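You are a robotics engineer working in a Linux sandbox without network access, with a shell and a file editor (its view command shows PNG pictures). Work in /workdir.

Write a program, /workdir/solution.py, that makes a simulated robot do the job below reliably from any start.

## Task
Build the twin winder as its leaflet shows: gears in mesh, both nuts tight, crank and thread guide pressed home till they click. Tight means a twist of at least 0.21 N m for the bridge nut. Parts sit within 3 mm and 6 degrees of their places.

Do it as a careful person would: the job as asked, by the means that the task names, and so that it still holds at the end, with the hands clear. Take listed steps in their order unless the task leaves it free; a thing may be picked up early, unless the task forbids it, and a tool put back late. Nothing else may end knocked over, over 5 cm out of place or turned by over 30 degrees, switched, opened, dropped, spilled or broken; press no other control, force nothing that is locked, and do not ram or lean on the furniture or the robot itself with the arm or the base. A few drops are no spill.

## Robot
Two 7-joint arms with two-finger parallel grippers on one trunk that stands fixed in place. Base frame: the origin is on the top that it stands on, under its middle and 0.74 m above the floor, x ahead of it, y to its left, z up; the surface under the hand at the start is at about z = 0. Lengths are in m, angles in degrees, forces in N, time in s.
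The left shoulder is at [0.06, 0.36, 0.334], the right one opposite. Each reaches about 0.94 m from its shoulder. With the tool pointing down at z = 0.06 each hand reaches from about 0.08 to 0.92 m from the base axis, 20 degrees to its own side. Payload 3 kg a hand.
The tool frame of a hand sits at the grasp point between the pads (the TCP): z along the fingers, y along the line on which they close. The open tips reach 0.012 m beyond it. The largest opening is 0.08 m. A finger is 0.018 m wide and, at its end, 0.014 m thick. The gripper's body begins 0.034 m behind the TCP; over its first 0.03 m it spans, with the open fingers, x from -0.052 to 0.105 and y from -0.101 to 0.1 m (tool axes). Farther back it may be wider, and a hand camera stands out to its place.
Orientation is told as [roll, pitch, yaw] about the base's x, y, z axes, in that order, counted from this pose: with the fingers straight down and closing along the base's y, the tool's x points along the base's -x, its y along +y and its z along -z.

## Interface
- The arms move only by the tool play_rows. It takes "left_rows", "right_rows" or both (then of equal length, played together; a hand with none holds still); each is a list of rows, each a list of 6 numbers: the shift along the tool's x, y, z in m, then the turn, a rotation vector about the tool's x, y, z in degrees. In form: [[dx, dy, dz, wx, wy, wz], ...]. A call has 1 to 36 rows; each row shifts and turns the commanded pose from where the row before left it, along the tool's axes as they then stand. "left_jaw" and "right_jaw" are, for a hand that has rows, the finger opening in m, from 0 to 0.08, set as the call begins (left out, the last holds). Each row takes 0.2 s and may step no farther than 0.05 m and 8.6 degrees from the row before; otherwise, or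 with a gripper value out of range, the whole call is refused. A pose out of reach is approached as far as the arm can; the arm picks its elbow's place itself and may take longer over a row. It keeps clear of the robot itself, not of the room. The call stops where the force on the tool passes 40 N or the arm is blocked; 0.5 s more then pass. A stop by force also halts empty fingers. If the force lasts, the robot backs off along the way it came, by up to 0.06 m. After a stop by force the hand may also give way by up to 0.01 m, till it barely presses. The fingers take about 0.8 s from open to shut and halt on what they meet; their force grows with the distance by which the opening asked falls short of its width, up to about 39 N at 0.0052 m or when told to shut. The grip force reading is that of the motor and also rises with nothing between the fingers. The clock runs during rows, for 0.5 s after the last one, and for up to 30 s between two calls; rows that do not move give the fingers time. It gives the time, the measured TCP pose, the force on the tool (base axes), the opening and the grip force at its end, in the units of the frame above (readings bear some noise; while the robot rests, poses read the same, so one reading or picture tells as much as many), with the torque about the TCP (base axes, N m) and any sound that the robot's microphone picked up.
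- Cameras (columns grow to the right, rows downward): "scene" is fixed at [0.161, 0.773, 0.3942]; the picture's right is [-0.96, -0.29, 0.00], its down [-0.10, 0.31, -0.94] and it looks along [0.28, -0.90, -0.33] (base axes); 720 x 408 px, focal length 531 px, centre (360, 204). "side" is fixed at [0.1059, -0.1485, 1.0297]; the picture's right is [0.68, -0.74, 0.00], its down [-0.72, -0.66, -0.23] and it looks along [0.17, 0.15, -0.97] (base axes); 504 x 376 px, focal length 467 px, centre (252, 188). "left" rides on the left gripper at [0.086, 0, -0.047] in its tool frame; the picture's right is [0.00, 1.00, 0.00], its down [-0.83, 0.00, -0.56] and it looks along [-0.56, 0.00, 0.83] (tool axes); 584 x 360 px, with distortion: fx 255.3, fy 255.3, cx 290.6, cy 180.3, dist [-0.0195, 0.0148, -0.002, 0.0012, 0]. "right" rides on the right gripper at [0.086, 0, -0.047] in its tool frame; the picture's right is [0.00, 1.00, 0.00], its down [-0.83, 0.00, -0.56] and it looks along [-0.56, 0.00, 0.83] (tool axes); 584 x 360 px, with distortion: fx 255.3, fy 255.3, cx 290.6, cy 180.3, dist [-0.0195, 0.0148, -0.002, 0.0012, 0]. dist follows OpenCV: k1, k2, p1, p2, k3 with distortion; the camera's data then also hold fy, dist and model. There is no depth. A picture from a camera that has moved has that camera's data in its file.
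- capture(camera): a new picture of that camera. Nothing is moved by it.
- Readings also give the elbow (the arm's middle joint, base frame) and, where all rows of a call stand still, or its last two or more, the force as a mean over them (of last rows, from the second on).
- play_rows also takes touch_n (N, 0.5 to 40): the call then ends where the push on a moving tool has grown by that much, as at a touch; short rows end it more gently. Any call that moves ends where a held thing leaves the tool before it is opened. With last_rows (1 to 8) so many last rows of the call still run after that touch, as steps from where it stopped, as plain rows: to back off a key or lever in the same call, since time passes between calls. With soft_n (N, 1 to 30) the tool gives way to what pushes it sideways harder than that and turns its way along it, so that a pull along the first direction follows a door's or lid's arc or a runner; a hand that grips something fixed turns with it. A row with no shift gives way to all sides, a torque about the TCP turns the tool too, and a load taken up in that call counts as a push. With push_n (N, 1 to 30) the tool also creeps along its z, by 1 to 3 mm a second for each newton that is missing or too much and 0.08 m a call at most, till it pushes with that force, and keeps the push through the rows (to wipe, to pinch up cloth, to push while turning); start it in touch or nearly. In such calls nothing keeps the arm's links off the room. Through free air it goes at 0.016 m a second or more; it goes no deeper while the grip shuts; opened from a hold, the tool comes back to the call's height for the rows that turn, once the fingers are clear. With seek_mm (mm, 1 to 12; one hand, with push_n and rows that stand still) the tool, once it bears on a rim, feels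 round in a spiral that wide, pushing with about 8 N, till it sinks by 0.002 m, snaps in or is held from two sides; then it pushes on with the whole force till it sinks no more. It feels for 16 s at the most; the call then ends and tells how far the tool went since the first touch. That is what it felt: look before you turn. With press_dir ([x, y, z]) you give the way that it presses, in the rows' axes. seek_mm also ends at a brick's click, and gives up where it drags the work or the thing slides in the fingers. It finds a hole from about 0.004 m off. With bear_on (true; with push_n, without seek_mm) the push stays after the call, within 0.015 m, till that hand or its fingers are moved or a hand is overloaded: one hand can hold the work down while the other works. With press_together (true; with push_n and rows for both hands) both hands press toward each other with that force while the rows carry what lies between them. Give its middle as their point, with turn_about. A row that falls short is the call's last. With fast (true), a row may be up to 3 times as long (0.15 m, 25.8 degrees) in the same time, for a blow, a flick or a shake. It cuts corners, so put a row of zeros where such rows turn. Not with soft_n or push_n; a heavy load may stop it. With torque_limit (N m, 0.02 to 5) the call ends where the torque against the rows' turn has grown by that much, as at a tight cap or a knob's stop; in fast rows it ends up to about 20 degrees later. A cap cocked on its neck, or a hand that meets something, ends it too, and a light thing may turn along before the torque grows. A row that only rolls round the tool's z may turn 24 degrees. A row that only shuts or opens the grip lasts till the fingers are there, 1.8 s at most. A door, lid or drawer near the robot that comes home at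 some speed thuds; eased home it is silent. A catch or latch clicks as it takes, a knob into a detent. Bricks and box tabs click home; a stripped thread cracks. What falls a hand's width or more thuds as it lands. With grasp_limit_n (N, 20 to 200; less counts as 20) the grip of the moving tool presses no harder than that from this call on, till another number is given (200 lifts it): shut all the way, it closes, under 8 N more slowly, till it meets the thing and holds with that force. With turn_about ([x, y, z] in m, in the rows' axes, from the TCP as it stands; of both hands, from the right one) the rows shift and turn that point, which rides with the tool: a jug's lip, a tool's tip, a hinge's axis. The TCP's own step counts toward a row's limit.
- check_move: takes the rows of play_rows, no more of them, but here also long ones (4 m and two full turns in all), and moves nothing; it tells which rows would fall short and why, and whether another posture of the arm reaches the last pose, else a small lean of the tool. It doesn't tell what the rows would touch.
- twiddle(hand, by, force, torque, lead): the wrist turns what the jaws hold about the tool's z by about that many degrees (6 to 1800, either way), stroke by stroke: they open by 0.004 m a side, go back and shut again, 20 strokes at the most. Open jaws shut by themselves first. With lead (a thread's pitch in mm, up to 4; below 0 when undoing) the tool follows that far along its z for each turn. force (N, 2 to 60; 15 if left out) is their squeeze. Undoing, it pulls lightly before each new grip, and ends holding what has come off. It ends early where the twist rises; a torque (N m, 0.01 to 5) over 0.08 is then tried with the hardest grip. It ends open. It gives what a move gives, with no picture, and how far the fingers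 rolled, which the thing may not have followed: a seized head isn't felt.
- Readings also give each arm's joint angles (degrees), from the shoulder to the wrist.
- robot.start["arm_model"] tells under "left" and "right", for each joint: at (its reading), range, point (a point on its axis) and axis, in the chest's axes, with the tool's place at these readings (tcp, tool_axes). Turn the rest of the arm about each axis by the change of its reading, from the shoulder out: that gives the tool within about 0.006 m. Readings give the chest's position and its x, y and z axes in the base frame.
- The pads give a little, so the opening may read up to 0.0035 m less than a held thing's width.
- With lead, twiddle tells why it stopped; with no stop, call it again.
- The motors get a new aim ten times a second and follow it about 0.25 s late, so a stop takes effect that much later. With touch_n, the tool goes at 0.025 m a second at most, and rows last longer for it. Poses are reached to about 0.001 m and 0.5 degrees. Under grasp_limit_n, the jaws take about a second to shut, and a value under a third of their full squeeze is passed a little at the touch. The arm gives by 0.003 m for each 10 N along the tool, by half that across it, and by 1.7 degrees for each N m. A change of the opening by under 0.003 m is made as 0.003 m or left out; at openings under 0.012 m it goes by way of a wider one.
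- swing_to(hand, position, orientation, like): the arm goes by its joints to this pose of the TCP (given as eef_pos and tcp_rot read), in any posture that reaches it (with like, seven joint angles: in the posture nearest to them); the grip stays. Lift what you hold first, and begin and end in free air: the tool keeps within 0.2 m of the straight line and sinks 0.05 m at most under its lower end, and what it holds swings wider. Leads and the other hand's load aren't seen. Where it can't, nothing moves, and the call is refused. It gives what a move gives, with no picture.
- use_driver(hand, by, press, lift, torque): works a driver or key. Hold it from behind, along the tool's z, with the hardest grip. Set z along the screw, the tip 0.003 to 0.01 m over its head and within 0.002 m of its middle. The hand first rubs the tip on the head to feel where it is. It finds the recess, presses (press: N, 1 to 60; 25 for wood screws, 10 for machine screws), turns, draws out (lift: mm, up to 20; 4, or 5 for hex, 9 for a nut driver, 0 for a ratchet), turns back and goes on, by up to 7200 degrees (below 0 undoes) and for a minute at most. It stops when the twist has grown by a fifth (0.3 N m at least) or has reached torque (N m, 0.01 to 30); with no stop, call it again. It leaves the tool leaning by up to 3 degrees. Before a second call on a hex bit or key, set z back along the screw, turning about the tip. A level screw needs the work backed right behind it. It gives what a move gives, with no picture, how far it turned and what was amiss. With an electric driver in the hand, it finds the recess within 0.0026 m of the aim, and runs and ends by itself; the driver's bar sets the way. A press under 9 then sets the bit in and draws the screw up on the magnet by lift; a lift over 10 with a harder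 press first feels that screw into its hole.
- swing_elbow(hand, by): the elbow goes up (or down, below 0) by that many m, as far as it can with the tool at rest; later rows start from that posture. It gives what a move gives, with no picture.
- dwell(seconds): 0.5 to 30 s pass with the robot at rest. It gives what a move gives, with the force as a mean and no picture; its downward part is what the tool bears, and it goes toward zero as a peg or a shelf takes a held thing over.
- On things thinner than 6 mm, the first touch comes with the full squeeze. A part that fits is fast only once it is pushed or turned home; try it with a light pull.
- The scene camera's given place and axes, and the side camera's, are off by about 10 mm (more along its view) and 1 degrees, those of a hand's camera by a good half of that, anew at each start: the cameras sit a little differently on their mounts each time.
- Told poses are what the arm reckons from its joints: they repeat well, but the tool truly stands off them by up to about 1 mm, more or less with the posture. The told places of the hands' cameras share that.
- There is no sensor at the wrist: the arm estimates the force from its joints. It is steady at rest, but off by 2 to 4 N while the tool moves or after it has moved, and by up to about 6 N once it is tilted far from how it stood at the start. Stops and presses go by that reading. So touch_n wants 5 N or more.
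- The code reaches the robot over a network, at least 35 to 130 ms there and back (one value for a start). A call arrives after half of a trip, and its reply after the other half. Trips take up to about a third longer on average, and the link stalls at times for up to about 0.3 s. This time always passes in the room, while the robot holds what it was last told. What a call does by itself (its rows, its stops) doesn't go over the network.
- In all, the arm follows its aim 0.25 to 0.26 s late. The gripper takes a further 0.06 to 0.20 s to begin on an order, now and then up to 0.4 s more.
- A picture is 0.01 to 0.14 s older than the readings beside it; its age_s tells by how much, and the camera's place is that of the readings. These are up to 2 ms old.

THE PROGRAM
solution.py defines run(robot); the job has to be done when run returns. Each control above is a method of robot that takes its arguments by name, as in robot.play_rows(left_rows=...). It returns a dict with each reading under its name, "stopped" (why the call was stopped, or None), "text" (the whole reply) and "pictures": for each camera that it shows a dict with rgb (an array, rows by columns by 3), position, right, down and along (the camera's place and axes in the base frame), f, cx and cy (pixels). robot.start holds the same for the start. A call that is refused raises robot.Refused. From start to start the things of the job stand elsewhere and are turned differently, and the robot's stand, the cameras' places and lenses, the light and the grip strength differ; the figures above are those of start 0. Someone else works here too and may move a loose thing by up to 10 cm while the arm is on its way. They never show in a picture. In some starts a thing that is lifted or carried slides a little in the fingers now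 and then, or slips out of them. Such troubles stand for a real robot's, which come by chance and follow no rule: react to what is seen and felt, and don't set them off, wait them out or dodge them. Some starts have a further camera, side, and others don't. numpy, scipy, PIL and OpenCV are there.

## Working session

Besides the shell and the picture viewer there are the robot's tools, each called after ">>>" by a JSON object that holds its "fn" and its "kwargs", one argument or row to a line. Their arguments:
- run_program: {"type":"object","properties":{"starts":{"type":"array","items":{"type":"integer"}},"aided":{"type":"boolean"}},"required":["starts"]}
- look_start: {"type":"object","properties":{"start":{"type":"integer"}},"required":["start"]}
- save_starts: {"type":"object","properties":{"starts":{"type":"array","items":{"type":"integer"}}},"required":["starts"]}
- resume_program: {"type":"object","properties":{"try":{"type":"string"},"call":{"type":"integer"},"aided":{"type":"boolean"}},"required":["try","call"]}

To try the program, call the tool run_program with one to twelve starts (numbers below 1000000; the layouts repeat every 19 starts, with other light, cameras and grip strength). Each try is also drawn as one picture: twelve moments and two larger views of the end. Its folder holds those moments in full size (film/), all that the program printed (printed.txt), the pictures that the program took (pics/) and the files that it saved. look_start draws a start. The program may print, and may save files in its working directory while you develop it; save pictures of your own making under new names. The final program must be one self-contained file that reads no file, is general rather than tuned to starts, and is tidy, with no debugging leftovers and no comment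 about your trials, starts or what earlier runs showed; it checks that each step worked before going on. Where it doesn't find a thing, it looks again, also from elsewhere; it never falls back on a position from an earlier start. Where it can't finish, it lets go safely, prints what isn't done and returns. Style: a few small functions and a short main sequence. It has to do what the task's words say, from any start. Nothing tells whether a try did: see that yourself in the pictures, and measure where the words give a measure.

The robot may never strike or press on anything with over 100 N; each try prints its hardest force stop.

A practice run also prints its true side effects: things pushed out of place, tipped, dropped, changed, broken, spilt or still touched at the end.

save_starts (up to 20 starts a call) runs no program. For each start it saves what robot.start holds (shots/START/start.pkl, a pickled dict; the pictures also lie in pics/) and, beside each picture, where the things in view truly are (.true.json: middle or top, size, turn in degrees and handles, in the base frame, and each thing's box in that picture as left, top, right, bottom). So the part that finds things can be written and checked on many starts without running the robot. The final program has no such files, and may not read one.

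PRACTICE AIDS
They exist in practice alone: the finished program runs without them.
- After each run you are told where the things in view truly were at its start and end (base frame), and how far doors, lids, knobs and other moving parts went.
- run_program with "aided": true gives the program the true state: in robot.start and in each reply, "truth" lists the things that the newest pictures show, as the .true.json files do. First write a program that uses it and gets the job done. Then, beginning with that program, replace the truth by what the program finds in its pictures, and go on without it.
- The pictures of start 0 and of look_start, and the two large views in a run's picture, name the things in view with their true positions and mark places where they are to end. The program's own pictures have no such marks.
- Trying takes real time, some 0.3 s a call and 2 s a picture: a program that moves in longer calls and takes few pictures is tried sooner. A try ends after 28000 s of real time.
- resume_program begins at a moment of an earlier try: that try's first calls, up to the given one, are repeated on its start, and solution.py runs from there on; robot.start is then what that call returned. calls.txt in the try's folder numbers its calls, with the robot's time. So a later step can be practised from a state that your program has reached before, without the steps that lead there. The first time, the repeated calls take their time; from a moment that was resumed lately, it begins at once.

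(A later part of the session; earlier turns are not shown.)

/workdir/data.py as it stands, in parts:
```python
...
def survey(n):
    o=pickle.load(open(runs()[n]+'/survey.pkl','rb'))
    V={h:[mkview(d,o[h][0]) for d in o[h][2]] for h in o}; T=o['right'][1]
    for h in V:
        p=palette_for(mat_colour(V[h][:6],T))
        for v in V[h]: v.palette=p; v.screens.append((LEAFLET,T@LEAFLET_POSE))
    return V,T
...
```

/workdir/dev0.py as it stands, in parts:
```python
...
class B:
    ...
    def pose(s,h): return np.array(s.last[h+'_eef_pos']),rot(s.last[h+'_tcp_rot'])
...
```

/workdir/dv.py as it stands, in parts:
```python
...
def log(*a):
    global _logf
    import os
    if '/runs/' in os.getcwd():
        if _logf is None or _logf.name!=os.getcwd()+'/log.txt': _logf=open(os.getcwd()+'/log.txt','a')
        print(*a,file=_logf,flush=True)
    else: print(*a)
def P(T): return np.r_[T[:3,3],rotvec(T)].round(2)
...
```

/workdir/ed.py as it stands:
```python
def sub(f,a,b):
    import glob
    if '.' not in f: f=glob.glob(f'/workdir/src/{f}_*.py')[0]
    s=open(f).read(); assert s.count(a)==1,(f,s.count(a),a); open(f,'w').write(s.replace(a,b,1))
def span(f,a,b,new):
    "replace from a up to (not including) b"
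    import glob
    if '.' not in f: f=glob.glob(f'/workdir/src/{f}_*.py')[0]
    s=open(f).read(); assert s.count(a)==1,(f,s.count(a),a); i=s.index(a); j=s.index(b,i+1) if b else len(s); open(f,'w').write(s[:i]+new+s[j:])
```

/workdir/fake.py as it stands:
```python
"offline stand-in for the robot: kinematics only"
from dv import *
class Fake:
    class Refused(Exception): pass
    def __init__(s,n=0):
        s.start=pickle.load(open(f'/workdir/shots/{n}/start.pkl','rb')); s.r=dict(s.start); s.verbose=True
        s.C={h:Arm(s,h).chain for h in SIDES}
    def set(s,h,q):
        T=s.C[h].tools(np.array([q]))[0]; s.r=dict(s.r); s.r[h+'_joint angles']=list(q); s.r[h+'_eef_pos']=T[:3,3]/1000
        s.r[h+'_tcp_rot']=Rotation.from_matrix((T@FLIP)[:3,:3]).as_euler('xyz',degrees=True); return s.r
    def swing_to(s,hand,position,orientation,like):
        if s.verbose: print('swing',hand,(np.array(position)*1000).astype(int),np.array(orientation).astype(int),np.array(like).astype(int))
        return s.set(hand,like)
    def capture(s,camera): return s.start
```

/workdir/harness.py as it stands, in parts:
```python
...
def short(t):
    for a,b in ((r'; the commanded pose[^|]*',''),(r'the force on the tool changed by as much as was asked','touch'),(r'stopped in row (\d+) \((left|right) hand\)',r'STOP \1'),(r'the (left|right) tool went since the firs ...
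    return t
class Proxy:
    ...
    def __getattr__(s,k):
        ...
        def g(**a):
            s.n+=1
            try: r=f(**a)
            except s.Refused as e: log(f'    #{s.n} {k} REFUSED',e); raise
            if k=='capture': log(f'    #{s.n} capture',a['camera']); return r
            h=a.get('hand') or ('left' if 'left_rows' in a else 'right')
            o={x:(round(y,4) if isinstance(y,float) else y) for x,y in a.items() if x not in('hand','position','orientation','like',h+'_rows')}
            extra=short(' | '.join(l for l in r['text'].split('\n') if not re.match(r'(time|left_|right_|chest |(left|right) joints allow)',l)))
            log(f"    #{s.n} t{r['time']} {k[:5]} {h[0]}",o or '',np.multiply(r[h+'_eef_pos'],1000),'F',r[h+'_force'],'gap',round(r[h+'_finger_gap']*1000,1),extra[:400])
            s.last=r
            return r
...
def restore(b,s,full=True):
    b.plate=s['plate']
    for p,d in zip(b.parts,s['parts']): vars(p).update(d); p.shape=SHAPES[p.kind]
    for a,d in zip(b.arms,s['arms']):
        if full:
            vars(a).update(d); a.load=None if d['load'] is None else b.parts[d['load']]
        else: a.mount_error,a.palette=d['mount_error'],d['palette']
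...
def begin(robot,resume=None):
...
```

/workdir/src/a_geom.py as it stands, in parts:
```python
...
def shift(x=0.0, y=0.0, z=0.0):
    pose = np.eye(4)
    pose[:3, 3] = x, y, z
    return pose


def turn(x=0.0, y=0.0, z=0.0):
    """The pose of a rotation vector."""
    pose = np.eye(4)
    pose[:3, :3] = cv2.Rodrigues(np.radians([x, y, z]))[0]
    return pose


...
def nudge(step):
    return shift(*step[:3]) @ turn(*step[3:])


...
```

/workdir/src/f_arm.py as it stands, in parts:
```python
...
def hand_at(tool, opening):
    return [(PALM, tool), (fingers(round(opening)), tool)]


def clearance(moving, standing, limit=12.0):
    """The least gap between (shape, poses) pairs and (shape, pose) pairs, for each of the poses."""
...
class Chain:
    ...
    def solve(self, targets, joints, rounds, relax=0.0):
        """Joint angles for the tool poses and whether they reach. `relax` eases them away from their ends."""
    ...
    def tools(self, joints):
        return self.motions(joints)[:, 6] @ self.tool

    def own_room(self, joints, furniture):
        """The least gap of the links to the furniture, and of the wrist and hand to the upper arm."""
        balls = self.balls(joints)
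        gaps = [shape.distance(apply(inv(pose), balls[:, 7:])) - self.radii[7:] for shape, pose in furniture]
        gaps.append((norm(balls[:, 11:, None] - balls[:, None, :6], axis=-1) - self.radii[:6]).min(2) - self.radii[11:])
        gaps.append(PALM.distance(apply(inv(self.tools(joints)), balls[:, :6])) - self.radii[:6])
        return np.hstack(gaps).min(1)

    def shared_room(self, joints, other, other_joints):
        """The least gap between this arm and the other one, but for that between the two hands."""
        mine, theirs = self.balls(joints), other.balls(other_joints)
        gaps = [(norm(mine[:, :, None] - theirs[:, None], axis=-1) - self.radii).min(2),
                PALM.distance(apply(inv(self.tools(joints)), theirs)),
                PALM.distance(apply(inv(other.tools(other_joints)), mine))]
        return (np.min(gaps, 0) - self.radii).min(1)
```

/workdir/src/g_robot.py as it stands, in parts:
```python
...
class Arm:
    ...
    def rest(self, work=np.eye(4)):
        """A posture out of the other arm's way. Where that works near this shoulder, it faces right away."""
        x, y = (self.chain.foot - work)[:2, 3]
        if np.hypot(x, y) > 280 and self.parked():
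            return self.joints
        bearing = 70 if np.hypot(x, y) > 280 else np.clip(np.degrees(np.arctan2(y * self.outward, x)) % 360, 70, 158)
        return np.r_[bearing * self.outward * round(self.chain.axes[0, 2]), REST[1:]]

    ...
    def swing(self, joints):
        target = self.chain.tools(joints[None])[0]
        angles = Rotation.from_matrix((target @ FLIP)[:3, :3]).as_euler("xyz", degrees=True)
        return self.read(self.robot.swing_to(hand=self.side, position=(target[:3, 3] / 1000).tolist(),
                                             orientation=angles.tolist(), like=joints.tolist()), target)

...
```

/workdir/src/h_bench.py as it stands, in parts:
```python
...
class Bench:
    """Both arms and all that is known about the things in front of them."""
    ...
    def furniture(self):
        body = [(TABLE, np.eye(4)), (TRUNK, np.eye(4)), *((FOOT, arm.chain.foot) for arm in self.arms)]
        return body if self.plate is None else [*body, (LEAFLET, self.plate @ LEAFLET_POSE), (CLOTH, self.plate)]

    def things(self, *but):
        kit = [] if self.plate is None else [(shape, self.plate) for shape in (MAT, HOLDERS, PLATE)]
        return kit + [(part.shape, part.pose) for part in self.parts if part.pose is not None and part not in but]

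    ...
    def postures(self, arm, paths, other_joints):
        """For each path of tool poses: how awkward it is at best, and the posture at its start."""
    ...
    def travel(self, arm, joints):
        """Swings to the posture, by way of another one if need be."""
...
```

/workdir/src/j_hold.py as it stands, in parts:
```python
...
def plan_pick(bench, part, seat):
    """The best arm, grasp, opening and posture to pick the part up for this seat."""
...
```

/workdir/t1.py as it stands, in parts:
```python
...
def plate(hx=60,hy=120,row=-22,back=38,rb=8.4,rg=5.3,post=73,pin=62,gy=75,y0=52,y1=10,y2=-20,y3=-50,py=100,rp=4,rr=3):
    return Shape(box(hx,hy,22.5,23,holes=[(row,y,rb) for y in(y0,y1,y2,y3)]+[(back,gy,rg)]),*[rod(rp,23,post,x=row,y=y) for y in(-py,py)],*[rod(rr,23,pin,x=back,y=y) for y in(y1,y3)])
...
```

```bash
cd /workdir && W=330 ./lgs 2 | grep -v "want\|CHECK.*\(bush\|gear\|spacer\)"
```

```text
put bush 0.4 [317.97 -70.14 37.83 -36.08 176.34 -0.03]
 free [ 0.58 0.37 -0.95 0.07 0.05 -0. ]
 hand [-0.69 -0.36 -0. 0.01 0.08 0. ] 0.62
 plate [-0.05 0.01 -0. ]
 #13 t19.9 play_ r {touch_n: 7} [318.4 -69.9 46.3] F [-1.1, -0.6, -0.6] gap 14.9 STOP 7: touch
 height 8.5
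 #14 t30.6 play_ r {push_n: 10, seek_mm: 3, press_dir: [0.003490651415223854, -0.0017453177327606353, 0.999992384580357]} [317.5 -69.7 41.4] F [-0.5, -1.8, -0.3] gap 14.9 went: [-0.0011, 0.0001, -0.0046] | STOP 4: it sank and bears again, or is held from two sides
 height 3.6
 #15 t35.0 play_ r {push_n: 20, press_dir: [0.0017453283658984315, -0.001745325707611866, 0.9999969538288953]} [320. -68.8 37.3] F [3.8, -3.3, 20.7] gap 14.9 
 foot [319.5 -69.2 14.78]
 plate [-0.24 -0.23 -0.12]
 seated 1.4999999999999982 0.64 0.47
put bush 0.2 [ 318.07 -40.14 37.82 75.57 -163.36 0.03]
 free [ 0.11 0.69 -0.46 -0.04 -0.76 -0. ]
 hand [-0.3 0.19 -0. -0.01 -0.18 -0. ] 0.72
 plate [-0.53 -0.11 -0.08]
 #32 t58.8 play_ r {touch_n: 7} [318. -39.7 43.8] F [1.0, -0.9, -1.7] gap 14.7 STOP 8: touch
 height 5.6
 #33 t63.2 play_ r {push_n: 20, press_dir: [0.0017453283658984311, -0.0, 0.9999984769132875]} [318.2 -39.3 37.2] F [-1.7, -3.9, 21.5] gap 14.9 
 foot [318. -39.23 14.28]
 plate [-0.42 -0.29 -0.05]
 seated -0.5 0.76 0.69
put bush 0.1 [318.18 -10.14 37.81 158.69 84.91 -0. ]
 free [-0.44 -0.45 -0.05 -0.02 -0.49 0. ]
 hand [-0.47 -0.49 0. -0. -0.14 0. ] 0.62
 plate [-0.53 0.32 0.1 ]
 #51 t92.4 play_ l {touch_n: 7} [317.9 -9.8 43.5] F [1.2, 1.0, 0.8] gap 15.0 STOP 8: touch
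 height 5.6
 #52 t96.8 play_ l {push_n: 20, press_dir: [-0.0034906514152236094, -0.0017453177327606357, 0.9999923845803571]} [317.7 -10.8 37.2] F [-3.5, 3.7, 19.8] gap 14.9 
 foot [317.55 -11.23 14.62]
 plate [-0.43 0.4 0.05]
 seated 0.0 0.5 0.5
put bush 0.1 [318.32 31.86 37.8 -50.66 172.72 -0.03]
 free [ 0.43 0.85 0.07 0.04 -0.54 -0. ]
 hand [ 0.64 0.98 0. 0.01 -0.14 -0.01] 0.73
 plate [-0.32 -0.02 -0.12]
 #69 t123.5 play_ r {touch_n: 7} [317.5 31.8 43.6] F [1.0, 1.5, -2.0] gap 14.9 STOP 7: touch
 height 5.6
 #70 t124.7 play_ r {push_n: 20, press_dir: [-0.005235963831419457, -0.0, 0.9999862922474269]} [317.4 31.6 37.3] F [-0.2, -1.5, 0.6] gap 14.9 stops so far: 1, the hardest at 40 N | STOP 4: the force on the tool passed its limit at 40 N (the readings are from after the stop)
 foot [318.22 32.31 14.64]
 plate [-0.35 -0.28 -0.23]
 seated -2.0 0.77 0.41
put spindle gear 0.4 [317.97 -70.14 55.33 -30.59 177.38 -0.03]
 free [ 0.17 -0.02 0.2 0.02 -0.26 -0.28]
 hand [ 0.46 0.1 0. 0.01 -0.08 -0.33] 0.68
 plate [-0.18 -0.49 -0.09]
 #87 t149.7 play_ r {touch_n: 7} [317.9 -69.9 56.7] F [0.8, 0.2, 1.2] gap 14.5 stops so far: 1, the hardest at 40 N | STOP 11: touch
 height 1.3
 #88 t152.5 play_ r {push_n: 7, press_dir: [-0.001745328365898186, 0.0017453257076118658, 0.9999969538288951]} [317.9 -69.7 56.6] F [-0.8, 1.2, 5.7] gap 14.5 stops so far: 1, the hardest at 40 N
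 foot [318.09 -69.89 20.53]
 plate [-0.21 -0.15 -0.13]
 seated 2.5 0.55 0.42
put idler gear 0.2 [ 318.07 -40.14 55.32 78.96 -161.75 0.03]
 free [-0.01 0.42 0.4 -0.11 0.16 0.19]
 hand [ 0.34 0.82 0. -0.02 0.21 0.38] 0.62
 plate [-0.71 -0.16 -0.12]
 #105 t176.7 play_ r {touch_n: 7} [317.2 -40.5 54.8] F [-0.4, -0.1, 0.4] gap 14.5 stops so far: 1, the hardest at 40 N | STOP 11: touch
 height -0.7
 plate [-0.51 -0.32 -0.09]
 seated -0.5 0.75 0.7
put spindle gear 0.2 [ 318.17 -10.14 55.31 104.92 -146.25 0.03]
 free [-0.01 0.72 0.16 0.07 0.42 -0.06]
 hand [ 0.07 0.87 0. 0.03 0.23 -0.04] 0.71
 plate [-0.45 -0.19 -0.1 ]
 #122 t200.7 play_ r {touch_n: 7} [317.9 -10.5 55.7] F [0.9, 1.1, -0.1] gap 14.7 stops so far: 1, the hardest at 40 N | STOP 11: touch
 height 0.4
 plate [-0.69 -0.17 -0.16]
 seated 0.0 0.56 0.56
```

```bash
cd /workdir && export OMP_NUM_THREADS=1 OPENBLAS_NUM_THREADS=1; ./lg 2 | tail -9 | cut -c1-330; cat > t14.py <<'E'
from data import *
for n in (0,3,5,8,11):
    V,T=survey(n)
    for h in V:
        views=V[h][:8]
        def m(x,v): return v.pose@inv(v.pose@nudge(x[:6]))@T@nudge(x[6:])
        x=fit(PLATE,views,m,[5,5,15,.7,.7,.7,5,5,5,.05,.05,1],[3,2,2,2,1.5,1.5,1.5]); print(n,h,x,T[2,3]+x[8])
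E
timeout 300 python3 t14.py
```

```text
 #128 t210.8 swing r [ 613.1 -359. 355.9] F [1.4, -0.7, -0.1] gap 21.7 stops so far: 1, the hardest at 40 N
 #129 swing_to REFUSED it found no way there; nothing moved
refused it found no way there; nothing moved
 #130 t213.0 swing r [ 692.4 -360.1 323.5] F [0.6, -1.0, -1.2] gap 21.7 stops so far: 1, the hardest at 40 N
 #131 swing_to REFUSED it found no way there; nothing moved
refused it found no way there; nothing moved
 #132 t214.7 swing r [ 528.6 -360.2 366.4] F [1.4, -0.6, -0.3] gap 21.7 stops so far: 1, the hardest at 40 N
 #133 swing_to REFUSED it found no way there; nothing moved
refused it found no way there; nothing moved
0 left [-0.07  0.22 -0.39 -0.02  0.02 -0.05 -0.9  -0.51  1.58 -0.    0.01  0.11] 1.2227796826466888
0 right [-0.04 -0.15  0.41  0.03  0.01 -0.03 -0.03  0.01 -0.51 -0.   -0.    0.04] -0.8659617710094558
3 left [-0.28  0.07  0.02  0.03  0.06 -0.12  0.07 -0.8  -0.42 -0.   -0.   -0.1 ] -0.2704478036041156
3 right [ 0.01  0.05 -0.14 -0.01 -0.    0.03  0.02 -0.01  0.2   0.   -0.   -0.02] 0.3541187903808918
5 left [-0.31 -0.06  0.15  0.    0.07 -0.11  0.44 -0.02 -1.18 -0.01  0.   -0.11] -0.24414263580568418
5 right [ 0.2  -0.04 -0.08 -0.04 -0.04  0.12  0.03  0.04  0.18 -0.   -0.   -0.13] 1.1087438644745409
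8 left [-0.21  0.07 -0.15  0.    0.04 -0.16  0.1  -0.62 -1.11  0.01 -0.   -0.09] 0.40015139308653636
8 right [ 0.03  0.18 -0.36 -0.   -0.01  0.05  0.02  0.01  0.41  0.    0.   -0.06] 1.9250262976441006
11 left [-0.15  0.11 -0.17  0.    0.03 -0.09 -0.47  0.04 -1.23  0.01  0.01  0.07] 0.23302853127498024
11 right [-0.24  0.23 -0.36 -0.    0.05 -0.15  0.03 -0.02  0.46  0.   -0.    0.16] 1.924775596017987
```

```bash
cd /workdir && export OMP_NUM_THREADS=1 OPENBLAS_NUM_THREADS=1; ./lg 2 | grep -A4 "CHECKPOINT 12[0-9] done" | cut -c1-150; tail -8 runs/014_start2/calls.txt | cut -c1-400; cat > t15.py <<'E'
from fake import *
import harness
b=Bench(Fake(2)); s=pickle.load(open(sorted(glob.glob('runs/014_start2/ck_12*.pkl'))[-1],'rb')); harness.restore(b,s)
p=[p for p in b.parts if p.kind=='big gear'][0]
arm,g,o,q=plan_pick(b,p,b.plate@STEPS[7][1]); oq=arm.other.rest(p.pose); print(arm.side,g.lean,q,oq,P(arm.chain.tools(q[None])[0]))
print(arm.chain.own_room(q[None],b.furniture()),arm.chain.shared_room(q[None],arm.other.chain,oq[None]))
print([ (clearance(hand_at(arm.chain.tools(q[None]),30),[f],100.)) for f in b.furniture()],[arm.chain.own_room(q[None],[f]) for f in b.furniture()])
E
python3 t15.py
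```

```text
== CHECKPOINT 126 done spindle gear
 #127 t207.9 swing l [-275.9 789. 322.2] F [1.5, 2.0, -1.1] gap 22.8 stops so far: 1, the hardest at 40 N
 #128 t210.8 swing r [ 613.1 -359. 355.9] F [1.4, -0.7, -0.1] gap 21.7 stops so far: 1, the hardest at 40 N
 #129 swing_to REFUSED it found no way there; nothing moved
refused it found no way there; nothing moved
123 202.0 s play_rows
124 203.0 s play_rows
125 203.0 s capture
126 204.3 s play_rows
127 207.9 s swing_to
128 210.8 s swing_to
129 213.0 s swing_to
130 214.7 s swing_to
right 0 [ 79.96  19.8    0.05 116.65   0.02  43.56 -41.71] [-128.05    0.      0.    120.      0.     60.      0.  ] [163.17 228.02 175.   157.2  -87.64  -0.05]
[34.14] [23.94]
[array([100.]), array([100.]), array([45.28]), array([100.]), array([100.]), array([100.])] [array([209.67]), array([34.14]), array([83.64]), array([209.67]), array([209.67]), array([209.67])]
```

```bash
cd /workdir && grep -c REFUSED runs/014_start2/log.txt; grep -n "#12[6-9]" runs/014_start2/log.txt | cut -c1-100; python3 - <<'E'
from ed import *
sub('harness.py',"(r'; the commanded pose[^|]*',''),","(r'; the commanded pose[^|]*',''),(r'stops so far[^|]*',''),")
sub('harness.py',"'like',h+'_rows')","'like','press_dir',h+'_rows')")
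E
cp solution.py s_test2.py; cat > solution.py <<'E'
import sys
sys.path.insert(0,'/workdir')
from harness import *
def run(robot):
    b=begin(robot); L,R=b.arms; r=np.random.default_rng(0); b.robot.n=0
    home=b.postures(R,(shift(330,100,200)@turn(z=40)@FLIP)[None,None],L.rest())[1][0]
    out=[]
    for x,y in ((163,228),(130,150),(150,40),(200,300)):
        b.travel(L,L.rest(shift(x,y))); b.travel(R,home)
        T=np.array([shift(x+r.normal(0,20),y+r.normal(0,20),r.choice([130,175]))@turn(z=r.uniform(-180,180))@turn(y=r.normal(0,12))@FLIP for i in range(30)])
        seeds=R.chain.seeds(T)[:,0]; Q,ok=R.chain.solve(T,seeds,22,.15); n=0
        for t,q in zip(T[ok],Q[ok]):
            f=np.r_[R.chain.shared_room(q[None],L.chain,L.joints[None]),[R.chain.own_room(q[None],[f])[0] for f in b.furniture()[1:3]],[clearance(hand_at(t[None],80),[f],100.)[0] for f in b.furniture()[1:3]]]
            if f.min()<0 or f.min()>60 or n>9: continue
            n+=1
            try: R.swing(q); res='ok  '+str(abs(R.joints-q).max().round()); R.swing(home)
            except robot.Refused as e: res='NO  '+str(e)[:30]
            log('PROBE',f.round(),t[:3,3].round(),q.round(),res)
E
```

```text
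3
234:    #126 t204.3 play_ r  [317.5 -11.4 175.2] F [-1.3, 0.0, -1.5] gap 21.7 stops so far: 1, the h
236:    #127 t207.9 swing l  [-275.9  789.   322.2] F [1.5, 2.0, -1.1] gap 22.8 stops so far: 1, the
237:    #128 t210.8 swing r  [ 613.1 -359.   355.9] F [1.4, -0.7, -0.1] gap 21.7 stops so far: 1, th
238:    #129 swing_to REFUSED it found no way there; nothing moved
```

>>> {"fn": "run_program", "kwargs": {
  "starts": [2]
}}

```text
start 2: the program ran to its end; ended at 187 s after 66 calls; force stops 0; side effects: none; picture: runs/015_start2/film.png
truly, at the start (base frame, m): brass bush middle [0.244, 0.044, 0.018], turned 140.0 degrees; brass bush middle [0.484, 0.204, 0.018], turned 130.0 degrees; brass bush middle [0.297, 0.148, 0.018], turned 36.0 degrees; brass bush middle [0.425, -0.142, 0.018], turned -48.0 degrees; big gear middle [0.163, 0.228, 0.04], turned 89.0 degrees; spindle gear middle [0.383, 0.318, 0.042], turned 52.0 degrees; idler gear middle [0.14, 0.128, 0.025], turned -56.0 degrees; spindle gear middle [0.452, 0.286, 0.042], turned 78.0 degrees; bridge bar middle [0.465, -0.02, 0.023], turned -90.0 degrees; spacer tube middle [0.212, -0.037, 0.025], turned -25.0 degrees; red thread bobbin middle [0.295, -0.25, 0.016], turned -90.0 degrees; red thread reel middle [0.25, -0.315, 0.033], turned -90.0 degrees; spacer tube middle [0.261, -0.185, 0.025], turned -113.0 degrees; green thread bobbin middle [0.183, -0.281, 0.012], turned -177.0 degrees; green thread reel middle [0.32, -0.371, 0.033], turned 111.0 degrees; bridge nut middle [0.356, -0.213, 0.016], turned -166.0 degrees
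truly, at the end (base frame, m): brass bush middle [0.244, 0.044, 0.018], turned 140.0 degrees; brass bush middle [0.484, 0.204, 0.018], turned 130.0 degrees; brass bush middle [0.297, 0.148, 0.018], turned 36.0 degrees; brass bush middle [0.425, -0.142, 0.018], turned -48.0 degrees; big gear middle [0.083, 0.223, 0.037], turned 90.0 degrees; spindle gear middle [0.383, 0.318, 0.042], turned 52.0 degrees; idler gear middle [0.14, 0.128, 0.025], turned -56.0 degrees; spindle gear middle [0.452, 0.286, 0.042], turned 78.0 degrees; bridge bar middle [0.465, -0.02, 0.023], turned -90.0 degrees; spacer tube middle [0.212, -0.037, 0.025], turned -25.0 degrees; red thread bobbin middle [0.295, -0.25, 0.016], turned -90.0 degrees; red thread reel middle [0.25, -0.315, 0.033], turned -90.0 degrees; spacer tube middle [0.261, -0.185, 0.025], turned -113.0 degrees; green thread bobbin middle [0.183, -0.281, 0.012], turned -177.0 degrees; green thread reel middle [0.32, -0.371, 0.033], turned 111.0 degrees; bridge nut middle [0.356, -0.213, 0.016], turned -166.0 degrees
```

```bash
cd /workdir && ./lg 2 | grep PROBE | tr -d '.' | cut -c7-
```

```text
[ 11 19 70 100 43] [138 213 130] [ 81 21 1 123 5 33 -53] ok 30
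[ 1 29 83 99 49] [170 204 175] [ 81 18 -1 118 -8 49 -49] ok 30
[ 25 17 96 100 41] [137 236 175] [ 79 17 3 126 12 25 -35] ok 00
[29 6 99 90 36] [150 219 130] [ 86 21 -6 133 -12 6 -159] ok 10
[ 9 57 115 91 41] [176 184 175] [ 76 17 1 120 5 51 27] ok 20
[ 13 75 129 97 45] [183 216 130] [ 66 23 9 121 31 36 75] ok 10
[ 6 20 59 96 22] [137 215 130] [ 85 22 -3 121 3 37 95] ok 00
[ 7 35 42 100 23] [151 201 130] [ 82 25 -0 115 -7 52 -22] ok 20
[ 74 20 163 45 100] [153 103 175] [ 80 3 -1 140 -5 40 -43] ok 50
[ 59 15 136 63 100] [138 157 175] [ 80 8 1 135 4 33 -39] ok 40
[ 27 3 126 52 65] [124 152 175] [ 83 8 0 134 0 38 -77] ok 40
[ 39 16 125 84 58] [166 149 175] [ 89 8 -8 135 -28 36 100] ok 60
[41 22 78 78 62] [163 168 130] [ 82 19 -1 125 -13 43 -46] ok 20
[ 54 48 142 62 70] [137 162 130] [ 73 15 7 134 32 30 -101] ok 20
[ 70 16 141 68 100] [151 111 175] [ 80 1 -1 149 -12 19 28] ok 110
[ 39 11 106 54 84] [142 146 130] [ 83 14 -1 133 -9 36 -58] ok 00
[ 50 25 159 91 100] [163 124 175] [ 78 4 -0 143 -3 27 -167] ok 90
[ 33 12 111 46 55] [117 138 130] [ 81 14 1 133 9 40 38] ok 20
[157 19 106 36 100] [146 12 130] [ 79 -3 -1 159 -29 26 -69] ok 100
[142 9 123 60 100] [134 13 175] [ 79 -12 0 159 1 33 -92] ok 00
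[104 18 129 30 100] [151 25 130] [ 78 -1 -1 155 -9 29 -46] ok 110
[105 32 135 43 100] [152 19 130] [ 74 -3 2 158 22 24 82] ok 80
[113 3 114 16 100] [127 11 130] [ 82 -3 -1 158 -19 29 -59] ok 00
[106 38 160 78 100] [131 51 175] [ 74 -3 2 147 19 45 -133] ok 120
[101 45 157 49 100] [167 64 175] [ 73 -2 1 147 10 39 55] ok 120
[115 21 145 36 100] [151 48 175] [ 92 -4 -15 149 -5 40 -199] ok 60
[129 50 137 59 100] [175 18 130] [ 72 -2 1 158 25 22 -93] ok 130
[127 14 116 19 100] [144 22 130] [ 78 -3 -0 161 -3 18 -163] ok 20
[ 11 39 89 100 38] [213 273 130] [73 35 1 98 17 54 57] ok 10
[ 32 45 121 100 80] [236 316 175] [ 70 34 2 96 23 47 -87] ok 30
```

```bash
cd /workdir && export OMP_NUM_THREADS=1 OPENBLAS_NUM_THREADS=1; cat >> t15.py <<'E'
arm.other.joints=oq; arm.other.tool=arm.other.chain.tools(oq[None])[0]
for st in (arm.joints,np.array([0,0,0,115,0,65,0.])):
    J=np.linspace(st,q,24)[1:-1]; T=arm.chain.tools(J); print(st)
    print(arm.chain.own_room(J,b.furniture()).round()); print(arm.chain.shared_room(J,arm.other.chain,oq[None]).round()); print(clearance(hand_at(T,22),b.furniture()+b.things()))
print(T[:,:3,3].round().T)
E
python3 t15.py | tail -12; sed -n '1045,1053p' <(cat src/*.py)
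```

```text
[array([100.]), array([100.]), array([45.28]), array([100.]), array([100.]), array([100.])] [array([209.67]), array([34.14]), array([83.64]), array([209.67]), array([209.67]), array([209.67])]
[ 50.4  -3.6   3.3 149.7   0.3  33.9 -17.9]
[141. 135. 129. 122. 117. 117. 116. 115. 114. 113. 111. 108. 102.  97.  91.  85.  79.  72.  65.  58.  50.  42.]
[167. 170. 172. 160. 145. 144. 135. 136. 135. 121. 107.  93.  89.  85.  81.  76.  70.  64.  57.  50.  42.  33.]
[12. 12. 12. 12. 12. 12. 12. 12. 12. 12. 12. 12. 12. 12. 12. 12. 12. 12. 12. 12. 12. 12.]
[  0.   0.   0. 115.   0.  65.   0.]
[206. 199. 192. 185. 180. 175. 171. 169. 166. 159. 152. 145. 138. 131. 125. 119. 113. 107. 102.  97.  89.  62.]
[473. 473. 473. 474. 475. 476. 475. 450. 424. 399. 371. 336. 287. 236. 184. 149. 120. 115.  83.  78.  47.  38.]
[12. 12. 12. 12. 12. 12. 12. 12. 12. 12. 12. 12. 12. 12. 12. 12. 12. 12. 12. 12. 12. 12.]
[[ 615.  615.  613.  609.  602.  593.  582.  569.  554.  536.  517.  496.  473.  448.  421.  393.  363.  332.  300.  267.  233.  199.]
 [-326. -292. -258. -224. -190. -156. -123.  -91.  -59.  -29.    1.   29.   56.   82.  106.  128.  148.  167.  183.  198.  210.  220.]
 [ 348.  341.  333.  325.  318.  310.  302.  294.  287.  279.  271.  263.  255.  247.  239.  231.  223.  215.  207.  199.  191.  183.]]
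    check_hold(arm)


def pick(bench, part, seat):
    arm, grasp, opening, joints = plan_pick(bench, part, seat)
    bench.travel(arm.other, arm.other.rest(part.pose))
    bench.travel(arm, joints)
    take(bench, arm, part, grasp, opening)
    part.pose = None
```

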